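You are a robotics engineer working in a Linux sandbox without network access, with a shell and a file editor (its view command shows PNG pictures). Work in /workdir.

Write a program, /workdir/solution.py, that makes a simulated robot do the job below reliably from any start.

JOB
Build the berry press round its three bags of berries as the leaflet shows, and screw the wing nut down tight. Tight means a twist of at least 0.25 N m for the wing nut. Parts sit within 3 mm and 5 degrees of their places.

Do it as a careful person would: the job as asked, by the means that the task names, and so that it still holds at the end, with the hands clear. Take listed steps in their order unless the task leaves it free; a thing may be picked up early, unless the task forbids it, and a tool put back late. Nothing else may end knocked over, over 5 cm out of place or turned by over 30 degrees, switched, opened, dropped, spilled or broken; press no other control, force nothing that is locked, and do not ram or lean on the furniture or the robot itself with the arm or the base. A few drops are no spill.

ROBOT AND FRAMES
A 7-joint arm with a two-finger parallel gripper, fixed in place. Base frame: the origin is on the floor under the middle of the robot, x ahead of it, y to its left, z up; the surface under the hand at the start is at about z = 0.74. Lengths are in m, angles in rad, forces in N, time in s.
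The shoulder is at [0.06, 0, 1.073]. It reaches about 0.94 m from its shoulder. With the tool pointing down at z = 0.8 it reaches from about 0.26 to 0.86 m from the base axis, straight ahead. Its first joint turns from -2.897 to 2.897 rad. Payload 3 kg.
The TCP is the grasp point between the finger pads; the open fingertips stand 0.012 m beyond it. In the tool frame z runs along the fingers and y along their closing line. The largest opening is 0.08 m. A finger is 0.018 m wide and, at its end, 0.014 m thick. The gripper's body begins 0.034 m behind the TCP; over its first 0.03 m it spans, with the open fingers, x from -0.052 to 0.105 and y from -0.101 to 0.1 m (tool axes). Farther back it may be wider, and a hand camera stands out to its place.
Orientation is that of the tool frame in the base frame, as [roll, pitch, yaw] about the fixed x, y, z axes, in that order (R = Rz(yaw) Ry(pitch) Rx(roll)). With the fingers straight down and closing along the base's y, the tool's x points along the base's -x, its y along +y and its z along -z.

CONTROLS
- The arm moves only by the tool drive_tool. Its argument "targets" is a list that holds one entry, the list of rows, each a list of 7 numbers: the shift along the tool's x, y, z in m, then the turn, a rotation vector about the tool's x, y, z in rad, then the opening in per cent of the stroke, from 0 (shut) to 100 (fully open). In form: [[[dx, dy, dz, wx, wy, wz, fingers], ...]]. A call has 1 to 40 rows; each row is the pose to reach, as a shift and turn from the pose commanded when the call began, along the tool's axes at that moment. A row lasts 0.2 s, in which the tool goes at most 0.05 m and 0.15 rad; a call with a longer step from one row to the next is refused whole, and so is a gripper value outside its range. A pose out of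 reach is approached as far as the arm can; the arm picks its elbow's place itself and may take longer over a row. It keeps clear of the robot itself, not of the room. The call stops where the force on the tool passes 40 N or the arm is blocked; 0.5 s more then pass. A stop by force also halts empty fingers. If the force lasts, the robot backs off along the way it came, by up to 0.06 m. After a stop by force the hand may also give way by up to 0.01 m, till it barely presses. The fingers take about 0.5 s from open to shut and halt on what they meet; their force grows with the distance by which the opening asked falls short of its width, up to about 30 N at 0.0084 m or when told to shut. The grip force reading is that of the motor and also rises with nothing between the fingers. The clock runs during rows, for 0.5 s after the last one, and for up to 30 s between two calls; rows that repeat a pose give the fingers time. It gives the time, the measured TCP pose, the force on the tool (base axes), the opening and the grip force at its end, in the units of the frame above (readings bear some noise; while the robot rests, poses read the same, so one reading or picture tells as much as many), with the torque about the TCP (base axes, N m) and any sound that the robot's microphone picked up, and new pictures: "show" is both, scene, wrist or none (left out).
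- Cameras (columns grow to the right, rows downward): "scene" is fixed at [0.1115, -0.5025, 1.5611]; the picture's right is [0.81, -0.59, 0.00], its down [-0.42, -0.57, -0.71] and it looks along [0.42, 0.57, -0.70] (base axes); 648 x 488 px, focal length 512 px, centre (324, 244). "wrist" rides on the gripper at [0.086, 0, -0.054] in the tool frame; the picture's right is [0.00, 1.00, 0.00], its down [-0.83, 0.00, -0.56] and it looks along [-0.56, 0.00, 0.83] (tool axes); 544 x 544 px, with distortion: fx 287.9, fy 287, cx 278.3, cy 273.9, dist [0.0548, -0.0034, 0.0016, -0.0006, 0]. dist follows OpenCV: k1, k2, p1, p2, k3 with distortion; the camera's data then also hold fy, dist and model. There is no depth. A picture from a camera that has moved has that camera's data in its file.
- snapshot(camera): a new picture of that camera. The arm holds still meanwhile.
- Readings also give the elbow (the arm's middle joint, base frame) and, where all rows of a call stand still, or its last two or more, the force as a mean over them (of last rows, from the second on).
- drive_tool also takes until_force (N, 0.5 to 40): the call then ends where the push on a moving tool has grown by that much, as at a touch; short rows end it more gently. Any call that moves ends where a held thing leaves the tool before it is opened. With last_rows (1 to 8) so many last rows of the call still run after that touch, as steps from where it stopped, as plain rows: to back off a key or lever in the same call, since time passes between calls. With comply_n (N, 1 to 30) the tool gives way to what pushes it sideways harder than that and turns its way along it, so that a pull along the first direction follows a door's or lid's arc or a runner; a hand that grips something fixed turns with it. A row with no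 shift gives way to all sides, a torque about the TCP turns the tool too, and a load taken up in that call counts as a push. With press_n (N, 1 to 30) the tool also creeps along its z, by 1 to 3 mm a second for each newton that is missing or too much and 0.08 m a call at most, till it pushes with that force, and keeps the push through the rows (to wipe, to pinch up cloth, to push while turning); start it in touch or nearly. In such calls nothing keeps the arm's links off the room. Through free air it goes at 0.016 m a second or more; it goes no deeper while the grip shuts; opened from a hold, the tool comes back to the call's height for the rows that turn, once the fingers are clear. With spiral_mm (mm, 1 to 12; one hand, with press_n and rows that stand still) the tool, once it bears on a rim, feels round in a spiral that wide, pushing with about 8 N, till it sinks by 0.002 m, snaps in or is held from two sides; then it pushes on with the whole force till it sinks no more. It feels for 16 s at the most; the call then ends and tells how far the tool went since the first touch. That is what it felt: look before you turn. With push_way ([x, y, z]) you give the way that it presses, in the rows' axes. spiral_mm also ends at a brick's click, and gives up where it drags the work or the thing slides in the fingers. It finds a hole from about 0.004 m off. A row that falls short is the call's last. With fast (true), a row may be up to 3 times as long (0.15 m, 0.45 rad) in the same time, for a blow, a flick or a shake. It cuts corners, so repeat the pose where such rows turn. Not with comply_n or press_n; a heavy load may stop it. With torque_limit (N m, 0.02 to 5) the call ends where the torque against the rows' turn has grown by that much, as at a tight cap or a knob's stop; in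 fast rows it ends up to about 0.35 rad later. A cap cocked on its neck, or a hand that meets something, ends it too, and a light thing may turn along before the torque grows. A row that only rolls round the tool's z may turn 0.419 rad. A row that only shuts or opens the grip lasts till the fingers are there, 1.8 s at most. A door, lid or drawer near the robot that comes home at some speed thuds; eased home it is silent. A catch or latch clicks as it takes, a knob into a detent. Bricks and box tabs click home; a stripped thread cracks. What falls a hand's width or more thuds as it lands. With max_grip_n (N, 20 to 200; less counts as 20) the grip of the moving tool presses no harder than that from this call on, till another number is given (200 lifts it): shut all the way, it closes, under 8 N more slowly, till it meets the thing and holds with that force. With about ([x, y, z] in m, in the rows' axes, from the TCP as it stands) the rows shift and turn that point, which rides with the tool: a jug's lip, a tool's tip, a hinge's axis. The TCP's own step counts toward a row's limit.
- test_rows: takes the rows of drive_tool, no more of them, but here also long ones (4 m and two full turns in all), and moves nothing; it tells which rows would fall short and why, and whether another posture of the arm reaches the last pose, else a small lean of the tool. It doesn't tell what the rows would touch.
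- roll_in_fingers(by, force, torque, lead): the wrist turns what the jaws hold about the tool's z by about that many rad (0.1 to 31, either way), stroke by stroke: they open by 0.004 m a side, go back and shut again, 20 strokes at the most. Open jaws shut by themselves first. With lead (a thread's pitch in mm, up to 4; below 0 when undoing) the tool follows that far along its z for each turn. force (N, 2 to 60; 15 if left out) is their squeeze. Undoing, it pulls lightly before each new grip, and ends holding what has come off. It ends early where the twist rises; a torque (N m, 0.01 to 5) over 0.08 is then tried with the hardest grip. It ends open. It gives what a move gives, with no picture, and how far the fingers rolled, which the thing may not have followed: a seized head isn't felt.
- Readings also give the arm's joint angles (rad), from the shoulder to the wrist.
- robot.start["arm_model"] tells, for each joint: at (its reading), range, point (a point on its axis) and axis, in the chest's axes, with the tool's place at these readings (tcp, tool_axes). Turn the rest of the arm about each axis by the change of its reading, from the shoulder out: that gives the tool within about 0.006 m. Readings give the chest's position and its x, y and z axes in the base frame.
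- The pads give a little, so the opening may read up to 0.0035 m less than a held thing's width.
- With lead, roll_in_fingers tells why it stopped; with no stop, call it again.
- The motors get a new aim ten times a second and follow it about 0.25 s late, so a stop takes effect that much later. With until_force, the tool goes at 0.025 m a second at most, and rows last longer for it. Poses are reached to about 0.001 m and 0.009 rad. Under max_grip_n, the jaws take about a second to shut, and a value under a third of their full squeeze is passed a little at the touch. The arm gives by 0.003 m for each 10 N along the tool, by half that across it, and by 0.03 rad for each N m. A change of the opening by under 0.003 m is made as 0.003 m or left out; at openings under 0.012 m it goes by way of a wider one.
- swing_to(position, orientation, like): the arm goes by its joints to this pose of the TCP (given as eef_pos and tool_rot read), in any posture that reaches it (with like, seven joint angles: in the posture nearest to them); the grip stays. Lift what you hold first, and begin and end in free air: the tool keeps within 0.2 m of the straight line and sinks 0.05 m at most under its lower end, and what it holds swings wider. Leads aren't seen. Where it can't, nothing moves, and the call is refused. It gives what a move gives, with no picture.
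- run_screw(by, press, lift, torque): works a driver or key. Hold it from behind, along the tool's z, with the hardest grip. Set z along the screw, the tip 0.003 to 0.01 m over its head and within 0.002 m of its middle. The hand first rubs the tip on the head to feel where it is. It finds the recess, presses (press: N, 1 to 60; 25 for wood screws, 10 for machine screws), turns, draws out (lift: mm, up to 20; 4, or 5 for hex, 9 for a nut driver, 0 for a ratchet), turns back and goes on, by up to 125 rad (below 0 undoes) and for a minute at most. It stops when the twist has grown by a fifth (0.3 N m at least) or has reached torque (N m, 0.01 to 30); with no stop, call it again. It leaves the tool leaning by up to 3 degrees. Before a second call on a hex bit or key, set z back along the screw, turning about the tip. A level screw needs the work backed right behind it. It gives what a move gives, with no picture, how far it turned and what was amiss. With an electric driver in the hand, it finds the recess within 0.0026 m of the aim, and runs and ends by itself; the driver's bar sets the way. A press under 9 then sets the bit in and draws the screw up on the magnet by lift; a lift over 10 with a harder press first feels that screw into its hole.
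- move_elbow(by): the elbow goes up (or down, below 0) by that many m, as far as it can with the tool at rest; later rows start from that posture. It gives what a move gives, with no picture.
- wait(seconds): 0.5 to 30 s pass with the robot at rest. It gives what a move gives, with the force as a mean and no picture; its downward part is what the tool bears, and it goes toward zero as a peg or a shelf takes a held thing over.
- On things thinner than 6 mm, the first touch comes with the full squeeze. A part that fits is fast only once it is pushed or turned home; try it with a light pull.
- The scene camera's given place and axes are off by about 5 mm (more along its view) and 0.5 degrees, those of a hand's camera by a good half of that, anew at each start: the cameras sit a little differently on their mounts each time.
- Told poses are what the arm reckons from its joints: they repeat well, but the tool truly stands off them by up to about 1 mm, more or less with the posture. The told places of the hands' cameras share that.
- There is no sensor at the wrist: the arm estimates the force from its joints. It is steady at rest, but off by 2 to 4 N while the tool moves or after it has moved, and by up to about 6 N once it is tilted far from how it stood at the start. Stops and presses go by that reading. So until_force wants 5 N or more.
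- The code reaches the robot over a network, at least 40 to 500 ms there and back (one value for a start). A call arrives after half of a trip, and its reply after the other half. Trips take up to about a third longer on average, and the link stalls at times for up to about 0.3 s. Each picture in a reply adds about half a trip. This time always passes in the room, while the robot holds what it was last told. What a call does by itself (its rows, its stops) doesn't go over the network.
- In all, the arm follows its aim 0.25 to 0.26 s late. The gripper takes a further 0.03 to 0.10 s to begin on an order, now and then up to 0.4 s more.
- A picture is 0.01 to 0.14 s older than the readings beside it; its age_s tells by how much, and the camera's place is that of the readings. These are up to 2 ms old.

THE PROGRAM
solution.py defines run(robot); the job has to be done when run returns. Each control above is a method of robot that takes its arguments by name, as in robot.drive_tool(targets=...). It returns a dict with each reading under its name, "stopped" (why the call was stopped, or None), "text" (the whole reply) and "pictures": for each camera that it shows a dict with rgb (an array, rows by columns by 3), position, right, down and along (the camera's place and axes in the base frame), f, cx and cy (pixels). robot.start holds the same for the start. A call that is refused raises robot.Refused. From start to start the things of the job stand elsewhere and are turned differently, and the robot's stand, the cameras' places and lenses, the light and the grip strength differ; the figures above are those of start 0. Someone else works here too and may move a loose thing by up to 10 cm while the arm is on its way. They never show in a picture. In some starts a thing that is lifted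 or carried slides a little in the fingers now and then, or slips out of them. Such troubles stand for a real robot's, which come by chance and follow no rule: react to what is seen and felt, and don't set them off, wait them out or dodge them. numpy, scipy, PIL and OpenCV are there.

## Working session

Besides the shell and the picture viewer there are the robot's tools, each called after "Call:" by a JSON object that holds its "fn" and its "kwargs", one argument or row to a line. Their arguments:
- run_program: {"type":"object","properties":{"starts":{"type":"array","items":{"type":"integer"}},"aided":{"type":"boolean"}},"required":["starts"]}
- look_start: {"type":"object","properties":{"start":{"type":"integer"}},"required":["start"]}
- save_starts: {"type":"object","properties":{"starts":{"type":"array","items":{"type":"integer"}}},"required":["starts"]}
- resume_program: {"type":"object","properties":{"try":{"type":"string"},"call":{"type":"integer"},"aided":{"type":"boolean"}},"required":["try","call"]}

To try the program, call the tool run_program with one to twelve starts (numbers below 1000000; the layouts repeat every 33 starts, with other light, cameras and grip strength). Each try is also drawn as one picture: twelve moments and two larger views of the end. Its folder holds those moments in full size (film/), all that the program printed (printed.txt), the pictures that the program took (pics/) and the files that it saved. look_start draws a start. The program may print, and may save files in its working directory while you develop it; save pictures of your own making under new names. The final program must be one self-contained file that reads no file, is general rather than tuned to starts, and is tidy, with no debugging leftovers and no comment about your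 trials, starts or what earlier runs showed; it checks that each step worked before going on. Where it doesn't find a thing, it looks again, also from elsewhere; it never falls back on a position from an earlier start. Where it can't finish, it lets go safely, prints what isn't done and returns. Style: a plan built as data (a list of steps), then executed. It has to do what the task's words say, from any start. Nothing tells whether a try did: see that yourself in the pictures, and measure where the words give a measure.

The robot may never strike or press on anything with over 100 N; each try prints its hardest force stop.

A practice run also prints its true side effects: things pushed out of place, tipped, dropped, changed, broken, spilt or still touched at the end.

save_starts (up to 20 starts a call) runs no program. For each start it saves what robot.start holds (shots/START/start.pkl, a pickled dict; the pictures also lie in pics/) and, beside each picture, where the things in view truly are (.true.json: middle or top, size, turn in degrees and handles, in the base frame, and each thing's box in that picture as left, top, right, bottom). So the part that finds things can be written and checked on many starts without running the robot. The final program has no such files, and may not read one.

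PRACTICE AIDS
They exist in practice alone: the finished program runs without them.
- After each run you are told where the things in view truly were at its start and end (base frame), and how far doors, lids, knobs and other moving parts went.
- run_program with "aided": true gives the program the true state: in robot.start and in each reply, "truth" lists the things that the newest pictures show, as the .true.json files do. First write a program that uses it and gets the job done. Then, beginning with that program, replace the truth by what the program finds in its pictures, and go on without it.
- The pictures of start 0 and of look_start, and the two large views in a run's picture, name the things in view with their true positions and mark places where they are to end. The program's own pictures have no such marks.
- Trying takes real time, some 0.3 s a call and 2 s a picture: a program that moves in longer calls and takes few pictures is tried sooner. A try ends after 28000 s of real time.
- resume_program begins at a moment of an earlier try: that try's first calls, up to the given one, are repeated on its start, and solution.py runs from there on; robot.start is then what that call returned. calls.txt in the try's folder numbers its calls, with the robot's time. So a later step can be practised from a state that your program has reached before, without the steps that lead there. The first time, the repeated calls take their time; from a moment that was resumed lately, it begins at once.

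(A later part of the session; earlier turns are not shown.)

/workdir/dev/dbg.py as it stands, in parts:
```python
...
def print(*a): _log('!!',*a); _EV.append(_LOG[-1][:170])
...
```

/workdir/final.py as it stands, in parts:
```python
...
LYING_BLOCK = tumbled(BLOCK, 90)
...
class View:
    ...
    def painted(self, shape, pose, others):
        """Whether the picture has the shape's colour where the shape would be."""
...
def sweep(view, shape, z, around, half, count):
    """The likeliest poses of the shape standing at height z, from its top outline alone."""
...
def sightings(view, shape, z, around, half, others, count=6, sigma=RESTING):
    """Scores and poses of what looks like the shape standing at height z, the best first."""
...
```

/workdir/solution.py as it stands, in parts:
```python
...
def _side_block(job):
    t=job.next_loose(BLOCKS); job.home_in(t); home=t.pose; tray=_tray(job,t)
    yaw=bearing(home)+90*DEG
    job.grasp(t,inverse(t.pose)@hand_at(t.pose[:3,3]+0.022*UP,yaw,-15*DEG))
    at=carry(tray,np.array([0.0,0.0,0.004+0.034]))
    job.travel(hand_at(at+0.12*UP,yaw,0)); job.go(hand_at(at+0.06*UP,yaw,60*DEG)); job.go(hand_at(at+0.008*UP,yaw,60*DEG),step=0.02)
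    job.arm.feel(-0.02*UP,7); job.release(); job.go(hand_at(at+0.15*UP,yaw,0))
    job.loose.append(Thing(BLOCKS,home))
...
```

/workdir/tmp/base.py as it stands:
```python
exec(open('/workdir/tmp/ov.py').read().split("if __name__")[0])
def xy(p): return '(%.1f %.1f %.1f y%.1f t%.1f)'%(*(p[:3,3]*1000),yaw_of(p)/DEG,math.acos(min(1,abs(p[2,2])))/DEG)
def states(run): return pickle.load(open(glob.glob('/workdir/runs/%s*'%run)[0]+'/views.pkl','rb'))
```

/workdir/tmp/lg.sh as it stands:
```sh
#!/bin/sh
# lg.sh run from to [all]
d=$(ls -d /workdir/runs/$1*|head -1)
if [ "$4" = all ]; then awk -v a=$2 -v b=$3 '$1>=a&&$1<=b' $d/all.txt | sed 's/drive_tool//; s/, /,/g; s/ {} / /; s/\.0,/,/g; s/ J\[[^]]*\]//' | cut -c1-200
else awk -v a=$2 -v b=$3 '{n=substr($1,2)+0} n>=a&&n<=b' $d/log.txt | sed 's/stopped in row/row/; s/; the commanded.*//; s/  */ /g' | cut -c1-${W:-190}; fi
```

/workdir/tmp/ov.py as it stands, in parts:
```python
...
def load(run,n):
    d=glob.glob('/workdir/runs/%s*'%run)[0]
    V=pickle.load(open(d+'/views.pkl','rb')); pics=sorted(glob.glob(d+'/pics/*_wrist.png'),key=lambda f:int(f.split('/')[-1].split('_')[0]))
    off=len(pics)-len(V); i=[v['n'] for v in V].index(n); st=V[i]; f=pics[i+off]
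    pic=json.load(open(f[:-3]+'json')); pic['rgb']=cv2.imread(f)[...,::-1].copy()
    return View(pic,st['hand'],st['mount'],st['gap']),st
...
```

Call:
{"fn": "resume_program", "kwargs": {
  "try": "040_start127",
  "call": 311
}}

```text
start 127: the program ran to its end; ended at 747 s after 43 calls; force stops 0; side effects: none; picture: runs/047_start127/film.png
truly, at the start (base frame, m): berry press pan middle [0.617, 0.149, 0.837], turned -88.0 degrees; muslin berry bag middle [0.726, 0.574, 0.783], turned -82.0 degrees; muslin berry bag middle [0.738, 0.485, 0.783], turned -82.0 degrees; muslin berry bag middle [0.75, 0.396, 0.783], turned -82.0 degrees; press stave middle [0.546, 0.56, 0.801], turned -82.0 degrees; press stave middle [0.553, 0.51, 0.801], turned -82.0 degrees; press stave middle [0.56, 0.461, 0.801], turned -82.0 degrees; press stave middle [0.566, 0.411, 0.801], turned -82.0 degrees; press stave middle [0.573, 0.362, 0.801], turned -82.0 degrees; press stave middle [0.631, 0.571, 0.801], turned -82.0 degrees; press stave middle [0.637, 0.522, 0.801], turned -82.0 degrees; press stave middle [0.644, 0.472, 0.801], turned -82.0 degrees; press stave middle [0.651, 0.423, 0.801], turned -82.0 degrees; press stave middle [0.657, 0.373, 0.801], turned -82.0 degrees; basket hoop middle [0.707, -0.133, 0.754], turned -95.0 degrees; pressing board middle [0.549, -0.104, 0.758], turned -95.0 degrees
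truly, at the end (base frame, m): berry press pan middle [0.617, 0.149, 0.837], turned -88.0 degrees; muslin berry bag middle [0.615, 0.119, 0.815], turned -22.0 degrees; muslin berry bag middle [0.614, 0.179, 0.815], turned 69.0 degrees; press stave middle [0.688, 0.192, 0.833], turned -143.0 degrees; press stave middle [0.687, 0.111, 0.834], turned -34.0 degrees; press stave middle [0.613, 0.084, 0.834], turned -106.0 degrees; press stave middle [0.579, 0.108, 0.834], turned -142.0 degrees; press stave middle [0.564, 0.147, 0.834], turned -178.0 degrees; press stave middle [0.574, 0.189, 0.833], turned -34.0 degrees; press stave middle [0.609, 0.215, 0.833], turned -70.0 degrees; press stave middle [0.652, 0.216, 0.833], turned -107.0 degrees; press stave middle [0.7, 0.151, 0.834], turned 1.0 degrees; press stave middle [0.655, 0.086, 0.834], turned -71.0 degrees; basket hoop middle [0.633, 0.118, 0.867], turned -98.0 degrees; pressing board middle [0.632, 0.15, 0.868], turned -89.0 degrees; pressing block middle [0.703, -0.271, 0.759], turned -95.0 degrees
[323 664s] !! put the block x: the arm was stopped: stopped in row 9: the arm was blocked (forearm on something outside); the commanded pose is now the measured one
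[331 682s] !! put the block x: no block is to be seen
[337 697s] !! put the block x: no block is to be seen
[343 712s] !! put the block x: no block is to be seen
[349 727s] !! put the block x: no block is to be seen
[354 746s] !! Not done: put the block x; put the block on the board; x washer; put the washer on the block; x nut; start the wing nut on the spindle
cpu 21
```

```bash
cd /workdir; W=200 tmp/lg.sh 047 310 630 | grep -v "track\|tri .* 0\.[0-3]\|held (" | head -70
```

```text
[312 0s] stop {'seconds': 0.5} [0.6576, -0.2699, 0.8676] F [1.9, 0.4, -0.8] T [-0.17, 0.16, 0.02] gap 0.0698 
[313 643s] STEP put the block x
[317 648s] tri block 0.88 (702.4 -270.6 744.3 y-0.0 t0.0)
[317 648s] tri block 0.43 (702.9 -267.5 726.3 y-0.1 t8.0)
[317 648s] close True block (702.4 -270.5 744.0 y0.0 t0.0) hand (701.9 -271.0 838.9 y-90.0 t0.1)
[323 661s] stop {} [0.6339, -0.1792, 0.8464] F [1.4, 2.1, -2.3] T [-0.31, 0.23, -0.13] gap 0.0508 row 9: the arm was blocked (forearm on something outside)
[323 664s] !! put the block x: the arm was stopped: row 9: the arm was blocked (forearm on something outside)
[325 666s] stop {'position': [0.5372740113807022, -0.1490285813546294, 1.153], 'orientation': [3.141592653589793, 2.220446049250313e-16, 2.838935996037976], 'like': [-0.3026566575518177, 0.2, 0.0, 1.8
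[331 682s] stock True pan (631.2 148.6 740.0 y-178.3 t0.0) trays ['(624.8 469.1 740.0 y7.0 t0.0)', '(633.5 -173.1 740.0 y-4.6 t0.0)'] ['washer(617 -267 752)', 'nut(534 -240 744)']
[331 682s] !! put the block x: no block is to be seen
[337 697s] stock True pan (631.2 148.6 740.0 y-178.3 t0.0) trays ['(633.8 -172.9 740.0 y-4.6 t0.0)', '(627.1 469.3 740.0 y7.0 t0.0)'] ['washer(617 -267 752)', 'nut(534 -240 744)']
[337 697s] !! put the block x: no block is to be seen
[343 712s] stock True pan (631.2 148.6 740.0 y-178.3 t0.0) trays ['(634.1 -172.6 740.0 y-4.6 t0.0)', '(625.6 469.2 740.0 y6.7 t0.0)'] ['washer(617 -266 752)', 'nut(534 -239 744)']
[343 712s] !! put the block x: no block is to be seen
[349 727s] stock True pan (631.2 148.6 740.0 y-178.3 t0.0) trays ['(634.1 -172.5 740.0 y-4.6 t0.0)', '(626.0 468.8 740.0 y6.7 t0.0)'] ['washer(617 -268 744)', 'nut(534 -240 744)']
[349 727s] !! put the block x: no block is to be seen
[349 727s] STEP let go
[354 746s] !! Not done: put the block x; put the block on the board; x washer; put the washer on the block; x nut; start the wing nut on the spindle
```

```bash
cd /workdir; sed -i 's/yaw=bearing(home)+90\*DEG/yaw=bearing(home)-80*DEG/' solution.py
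```

```text
(no output)
```

Call:
{"fn": "resume_program", "kwargs": {
  "try": "040_start127",
  "call": 311
}}

```text
start 127: the program ran to its end; ended at 981 s after 130 calls; force stops 0; side effects: none; picture: runs/048_start127/film.png
truly, at the start (base frame, m): berry press pan middle [0.617, 0.149, 0.837], turned -88.0 degrees; muslin berry bag middle [0.726, 0.574, 0.783], turned -82.0 degrees; muslin berry bag middle [0.738, 0.485, 0.783], turned -82.0 degrees; muslin berry bag middle [0.75, 0.396, 0.783], turned -82.0 degrees; press stave middle [0.546, 0.56, 0.801], turned -82.0 degrees; press stave middle [0.553, 0.51, 0.801], turned -82.0 degrees; press stave middle [0.56, 0.461, 0.801], turned -82.0 degrees; press stave middle [0.566, 0.411, 0.801], turned -82.0 degrees; press stave middle [0.573, 0.362, 0.801], turned -82.0 degrees; press stave middle [0.631, 0.571, 0.801], turned -82.0 degrees; press stave middle [0.637, 0.522, 0.801], turned -82.0 degrees; press stave middle [0.644, 0.472, 0.801], turned -82.0 degrees; press stave middle [0.651, 0.423, 0.801], turned -82.0 degrees; press stave middle [0.657, 0.373, 0.801], turned -82.0 degrees; basket hoop middle [0.707, -0.133, 0.754], turned -95.0 degrees; pressing board middle [0.549, -0.104, 0.758], turned -95.0 degrees
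truly, at the end (base frame, m): berry press pan middle [0.617, 0.149, 0.837], turned -88.0 degrees; muslin berry bag middle [0.614, 0.179, 0.815], turned 69.0 degrees; press stave middle [0.688, 0.192, 0.833], turned -143.0 degrees; press stave middle [0.69, 0.11, 0.833], turned -35.0 degrees; press stave middle [0.612, 0.082, 0.833], turned -106.0 degrees; press stave middle [0.577, 0.106, 0.833], turned -142.0 degrees; press stave middle [0.562, 0.147, 0.833], turned -178.0 degrees; press stave middle [0.576, 0.187, 0.834], turned -34.0 degrees; press stave middle [0.609, 0.215, 0.833], turned -70.0 degrees; press stave middle [0.652, 0.216, 0.833], turned -107.0 degrees; press stave middle [0.701, 0.151, 0.833], turned 2.0 degrees; press stave middle [0.656, 0.084, 0.833], turned -71.0 degrees; basket hoop middle [0.632, 0.148, 0.884], turned -93.0 degrees; pressing board middle [0.632, 0.149, 0.868], turned -88.0 degrees; pressing block middle [0.662, -0.18, 0.77], turned 65.0 degrees; thrust washer middle [0.618, -0.267, 0.755], turned -94.0 degrees
[335 691s] !! put the block on the board: the block is not where it was seen
[365 773s] !! put the block on the board: the lying block is not where it was seen
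[390 841s] !! put the block on the board: the lying block is not where it was seen
[415 909s] !! put the block on the board: the lying block is not where it was seen
[440 978s] !! put the block on the board: the lying block is not where it was seen
[441 980s] !! Not done: put the block on the board; x washer; put the washer on the block; x nut; start the wing nut on the spindle
cpu 57
```

```bash
cd /workdir; W=200 tmp/lg.sh 048 310 630 | grep -v "track\|tri .* 0\.[0-3]\|held (" | head -70
```

```text
[312 0s] stop {'seconds': 0.5} [0.6576, -0.2701, 0.8677] F [1.9, 0.4, -0.8] T [-0.17, 0.16, 0.02] gap 0.0698 
[313 643s] STEP put the block x
[317 648s] tri block 0.87 (702.5 -270.7 744.5 y0.0 t0.2)
[317 648s] tri block 0.45 (701.7 -266.6 717.6 y0.1 t7.9)
[317 648s] close True block (702.6 -270.3 744.0 y0.0 t0.0) hand (701.9 -270.2 838.3 y-90.1 t0.1)
[324 666s] stop {'position': [0.5208758756504024, -0.19389024535410457, 1.153], 'orientation': [-3.1415926535897927, 4.440892098500626e-16, 2.74337020931091], 'like': [-0.39822244427888315, 0.2, 0.0, 
[328 678s] stop {'until_force': 7} [0.6343, -0.1724, 0.7748] F [2.5, 0.7, 1.2] T [-0.22, 0.07, 0.27] gap 0.0512 row 8: touch
[331 686s] STEP put the block on the board
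[335 691s] close False block (702.6 -270.3 744.0 y0.0 t0.0) hand (703.6 -269.9 838.4 y80.1 t0.2)
[335 691s] !! put the block on the board: the block is not where it was seen
[341 708s] stock True pan (631.2 148.6 740.0 y-178.3 t0.0) trays ['(633.7 -172.6 740.0 y-4.6 t0.0)', '(626.0 468.8 740.0 y6.6 t0.0)'] ['washer(617 -268 744)', 'nut(534 -240 744)', 'lying block9(646 -1
[343 720s] stop {'position': [0.4460076643714546, 0.3178019556996062, 1.153], 'orientation': [-3.141592653589793, 2.220446049250313e-16, -2.452802132091633], 'like': [0.6887905214981603, 0.2, 0.0, 1.8
[347 733s] tri lying block 0.80 (646.2 -174.7 744.0 y-101.5 t0.1)
[347 733s] tri lying block 0.57 (648.4 -175.1 743.4 y78.8 t0.1)
[347 733s] close True lying block (646.2 -174.7 744.0 y-101.5 t0.0) hand (645.1 -174.7 858.5 y-11.5 t0.1)
[356 756s] stop {'until_force': 7} [0.6337, -0.1732, 0.7883] F [1.2, 1.0, -1.5] T [-0.16, 0.1, 0.06] gap 0.03 row 6: touch
[359 763s] stood (633.7 -172.6 744.0 y-24.6 t0.0)
[361 764s] stop {'position': [0.5387960778195224, -0.14406358271486183, 1.153], 'orientation': [-3.1415926535897927, 4.440892098500626e-16, 2.849322167645082], 'like': [-0.29227048594471117, 0.2, 0.0,
[365 773s] close False lying block (633.7 -172.6 744.0 y-24.6 t0.0) hand (605.8 -160.4 870.5 y155.6 t0.0)
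[365 773s] !! put the block on the board: the lying block is not where it was seen
[371 788s] stock True pan (631.2 148.6 740.0 y-178.3 t0.0) trays ['(624.1 468.9 740.0 y7.1 t0.0)', '(634.1 -172.6 740.0 y-4.6 t0.0)'] ['washer(617 -267 752)', 'nut(534 -240 744)', 'lying block9(631 -1
[375 808s] tri lying block 0.80 (631.0 -178.5 743.6 y155.0 t0.1)
[375 808s] close True lying block (630.9 -178.7 744.0 y155.1 t0.0) hand (630.2 -179.0 857.6 y-115.1 t0.3)
[383 827s] stop {'until_force': 7} [0.6333, -0.1724, 0.7883] F [1.6, 1.4, 0.1] T [-0.11, 0.17, 0.04] gap 0.03 row 6: touch
[386 834s] stood (634.1 -172.6 744.0 y-24.6 t0.0)
[390 841s] close False lying block (634.1 -172.6 744.0 y-24.6 t0.0) hand (607.1 -160.8 871.3 y155.2 t0.1)
[390 841s] !! put the block on the board: the lying block is not where it was seen
[396 856s] stock True pan (631.2 148.6 740.0 y-178.3 t0.0) trays ['(634.5 -172.9 740.0 y-4.5 t0.0)', '(627.0 469.9 740.0 y7.0 t0.0)'] ['washer(617 -268 744)', 'nut(535 -240 744)', 'lying block9(633 -1
[400 875s] tri lying block 0.80 (632.9 -173.6 743.9 y155.2 t0.1)
[400 875s] tri lying block 0.81 (632.9 -173.5 743.9 y-24.8 t0.1)
[400 875s] close True lying block (632.8 -173.6 744.0 y-24.8 t0.0) hand (633.5 -173.4 858.4 y-114.9 t0.1)
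[408 895s] stop {'until_force': 7} [0.665, -0.1749, 0.7883] F [1.4, -0.7, 0.1] T [0.18, 0.08, -0.01] gap 0.03 row 6: touch
[411 902s] stood (664.4 -175.2 744.0 y155.5 t0.0)
[415 909s] close False lying block (664.4 -175.2 744.0 y155.5 t0.0) hand (690.9 -187.8 870.6 y155.3 t0.1)
[415 909s] !! put the block on the board: the lying block is not where it was seen
[421 924s] stock True pan (631.2 148.6 740.0 y-178.3 t0.0) trays ['(624.6 468.6 740.0 y7.0 t0.0)', '(633.9 -172.5 740.0 y-4.6 t0.0)'] ['washer(617 -267 752)', 'nut(534 -240 744)', 'lying block9(670 -1
[425 944s] tri lying block 0.78 (670.1 -163.9 744.4 y155.3 t0.3)
[425 944s] tri lying block 0.80 (670.2 -163.9 744.4 y-24.8 t0.4)
[425 944s] close True lying block (670.1 -163.7 744.0 y-24.8 t0.0) hand (670.1 -162.7 857.8 y-114.4 t0.2)
[433 964s] stop {'until_force': 7} [0.6642, -0.1748, 0.788] F [3.3, 0.1, 0.0] T [-0.02, 0.29, 0.08] gap 0.03 row 6: touch
[436 971s] stood (663.8 -174.9 744.0 y155.4 t0.0)
[440 978s] close False lying block (663.8 -174.9 744.0 y155.4 t0.0) hand (690.1 -186.5 871.0 y155.2 t0.1)
[440 978s] !! put the block on the board: the lying block is not where it was seen
[440 978s] STEP let go
[441 980s] !! Not done: put the block on the board; x washer; put the washer on the block; x nut; start the wing nut on the spindle
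```

```bash
cd /workdir; export OMP_NUM_THREADS=1; python tmp/ov.py 048 tmp/o.png 347 363 365 440;  W=200 tmp/lg.sh 048 360 366; cat > tmp/n4.py <<'E'
exec(open('/workdir/tmp/base.py').read())
for n in (347,365,390,415,440):
    v,st=load('048',n); p=[q for m,q in st['loose'] if 'lying' in m][0]
    print(n,xy(p),[xy(q) for q in sweep(v,LYING_BLOCK,p[2,3],p[:3,3],0.025,24)][:8])
    print(['%.2f %s'%(s,xy(q)) for s,q in sightings(v,LYING_BLOCK,p[2,3],p[:3,3],0.025,[],2)], v.painted(LYING_BLOCK,p,[]))
E
python tmp/n4.py
```

```text
[361 764s] stop {'position': [0.5387960778195224, -0.14406358271486183, 1.153], 'orientation': [-3.1415926535897927, 4.440892098500626e-16, 2.849322167645082], 'like': [-0.29227048594471117, 0.2, 0.0,
[365 773s] tri lying block 0.28 (632.4 -188.2 738.5 y-120.3 t5.9)
[365 773s] tri lying block 0.13 (641.9 -172.5 737.5 y74.2 t0.6)
[365 773s] close False lying block (633.7 -172.6 744.0 y-24.6 t0.0) hand (605.8 -160.4 870.5 y155.6 t0.0)
[365 773s] !! put the block on the board: the lying block is not where it was seen
347 (646.1 -174.3 744.0 y78.5 t0.0) ['(646.1 -173.6 744.0 y-105.1 t0.0)', '(651.0 -175.0 744.0 y75.7 t0.0)', '(637.0 -162.4 744.0 y169.1 t0.0)', '(632.1 -182.0 744.0 y166.6 t0.0)', '(660.1 -189.0 744.0 y166.6 t0.0)', '(664.3 -167.3 744.0 y-9.1 t0.0)', '(641.9 -165.2 744.0 y-21.8 t0.0)', '(631.4 -170.1 744.0 y78.3 t0.0)']
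['0.81 (646.0 -174.7 744.0 y-101.6 t0.0)', '0.52 (650.6 -175.6 744.0 y77.5 t0.0)'] True
365 (633.7 -172.6 744.0 y-24.6 t0.0) ['(628.1 -189.4 744.0 y-122.7 t0.0)', '(630.9 -189.4 744.0 y63.1 t0.0)', '(636.5 -170.5 744.0 y70.7 t0.0)', '(618.3 -182.4 744.0 y60.6 t0.0)', '(621.1 -171.9 744.0 y85.8 t0.0)', '(641.4 -193.6 744.0 y65.6 t0.0)', '(638.6 -193.6 744.0 y63.1 t0.0)', '(616.2 -170.5 744.0 y-39.4 t0.0)']
['0.27 (627.5 -190.1 744.0 y-125.5 t0.0)', '0.21 (638.2 -170.4 744.0 y72.4 t0.0)'] True
390 (634.1 -172.6 744.0 y-24.6 t0.0) ['(630.6 -184.5 744.0 y-120.2 t0.0)', '(627.1 -185.2 744.0 y-130.3 t0.0)', '(639.0 -166.3 744.0 y68.2 t0.0)', '(619.4 -177.5 744.0 y-117.7 t0.0)', '(657.9 -169.8 744.0 y-100.0 t0.0)', '(657.9 -172.6 744.0 y75.7 t0.0)', '(646.0 -169.1 744.0 y68.2 t0.0)', '(652.3 -172.6 744.0 y65.6 t0.0)']
['0.29 (631.7 -183.7 744.0 y-118.2 t0.0)', '0.25 (627.2 -185.5 744.0 y-132.4 t0.0)'] True
415 (664.4 -175.2 744.0 y155.5 t0.0) ['(670.7 -163.3 744.0 y90.9 t0.0)', '(668.6 -166.8 744.0 y83.3 t0.0)', '(688.9 -163.3 744.0 y68.2 t0.0)', '(673.5 -175.9 744.0 y-115.2 t0.0)', '(677.7 -159.1 744.0 y-26.8 t0.0)', '(663.7 -171.0 744.0 y65.6 t0.0)', '(687.5 -167.5 744.0 y-112.6 t0.0)', '(677.7 -167.5 744.0 y141.4 t0.0)']
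['0.26 (671.2 -163.4 744.0 y90.4 t0.0)', '0.20 (668.6 -167.0 744.0 y84.2 t0.0)'] True
440 (663.8 -174.9 744.0 y155.4 t0.0) ['(668.7 -175.6 744.0 y154.0 t0.0)', '(675.7 -190.3 744.0 y63.1 t0.0)', '(670.1 -183.3 744.0 y-9.1 t0.0)', '(661.0 -179.8 744.0 y-142.9 t0.0)', '(663.8 -191.0 744.0 y-21.8 t0.0)', '(667.3 -193.1 744.0 y-11.7 t0.0)', '(672.2 -196.6 744.0 y-120.2 t0.0)', '(681.3 -176.3 744.0 y-107.6 t0.0)']
['0.19 (668.7 -176.4 744.0 y151.5 t0.0)', '0.16 (656.6 -173.1 744.0 y162.4 t0.0)'] True
```

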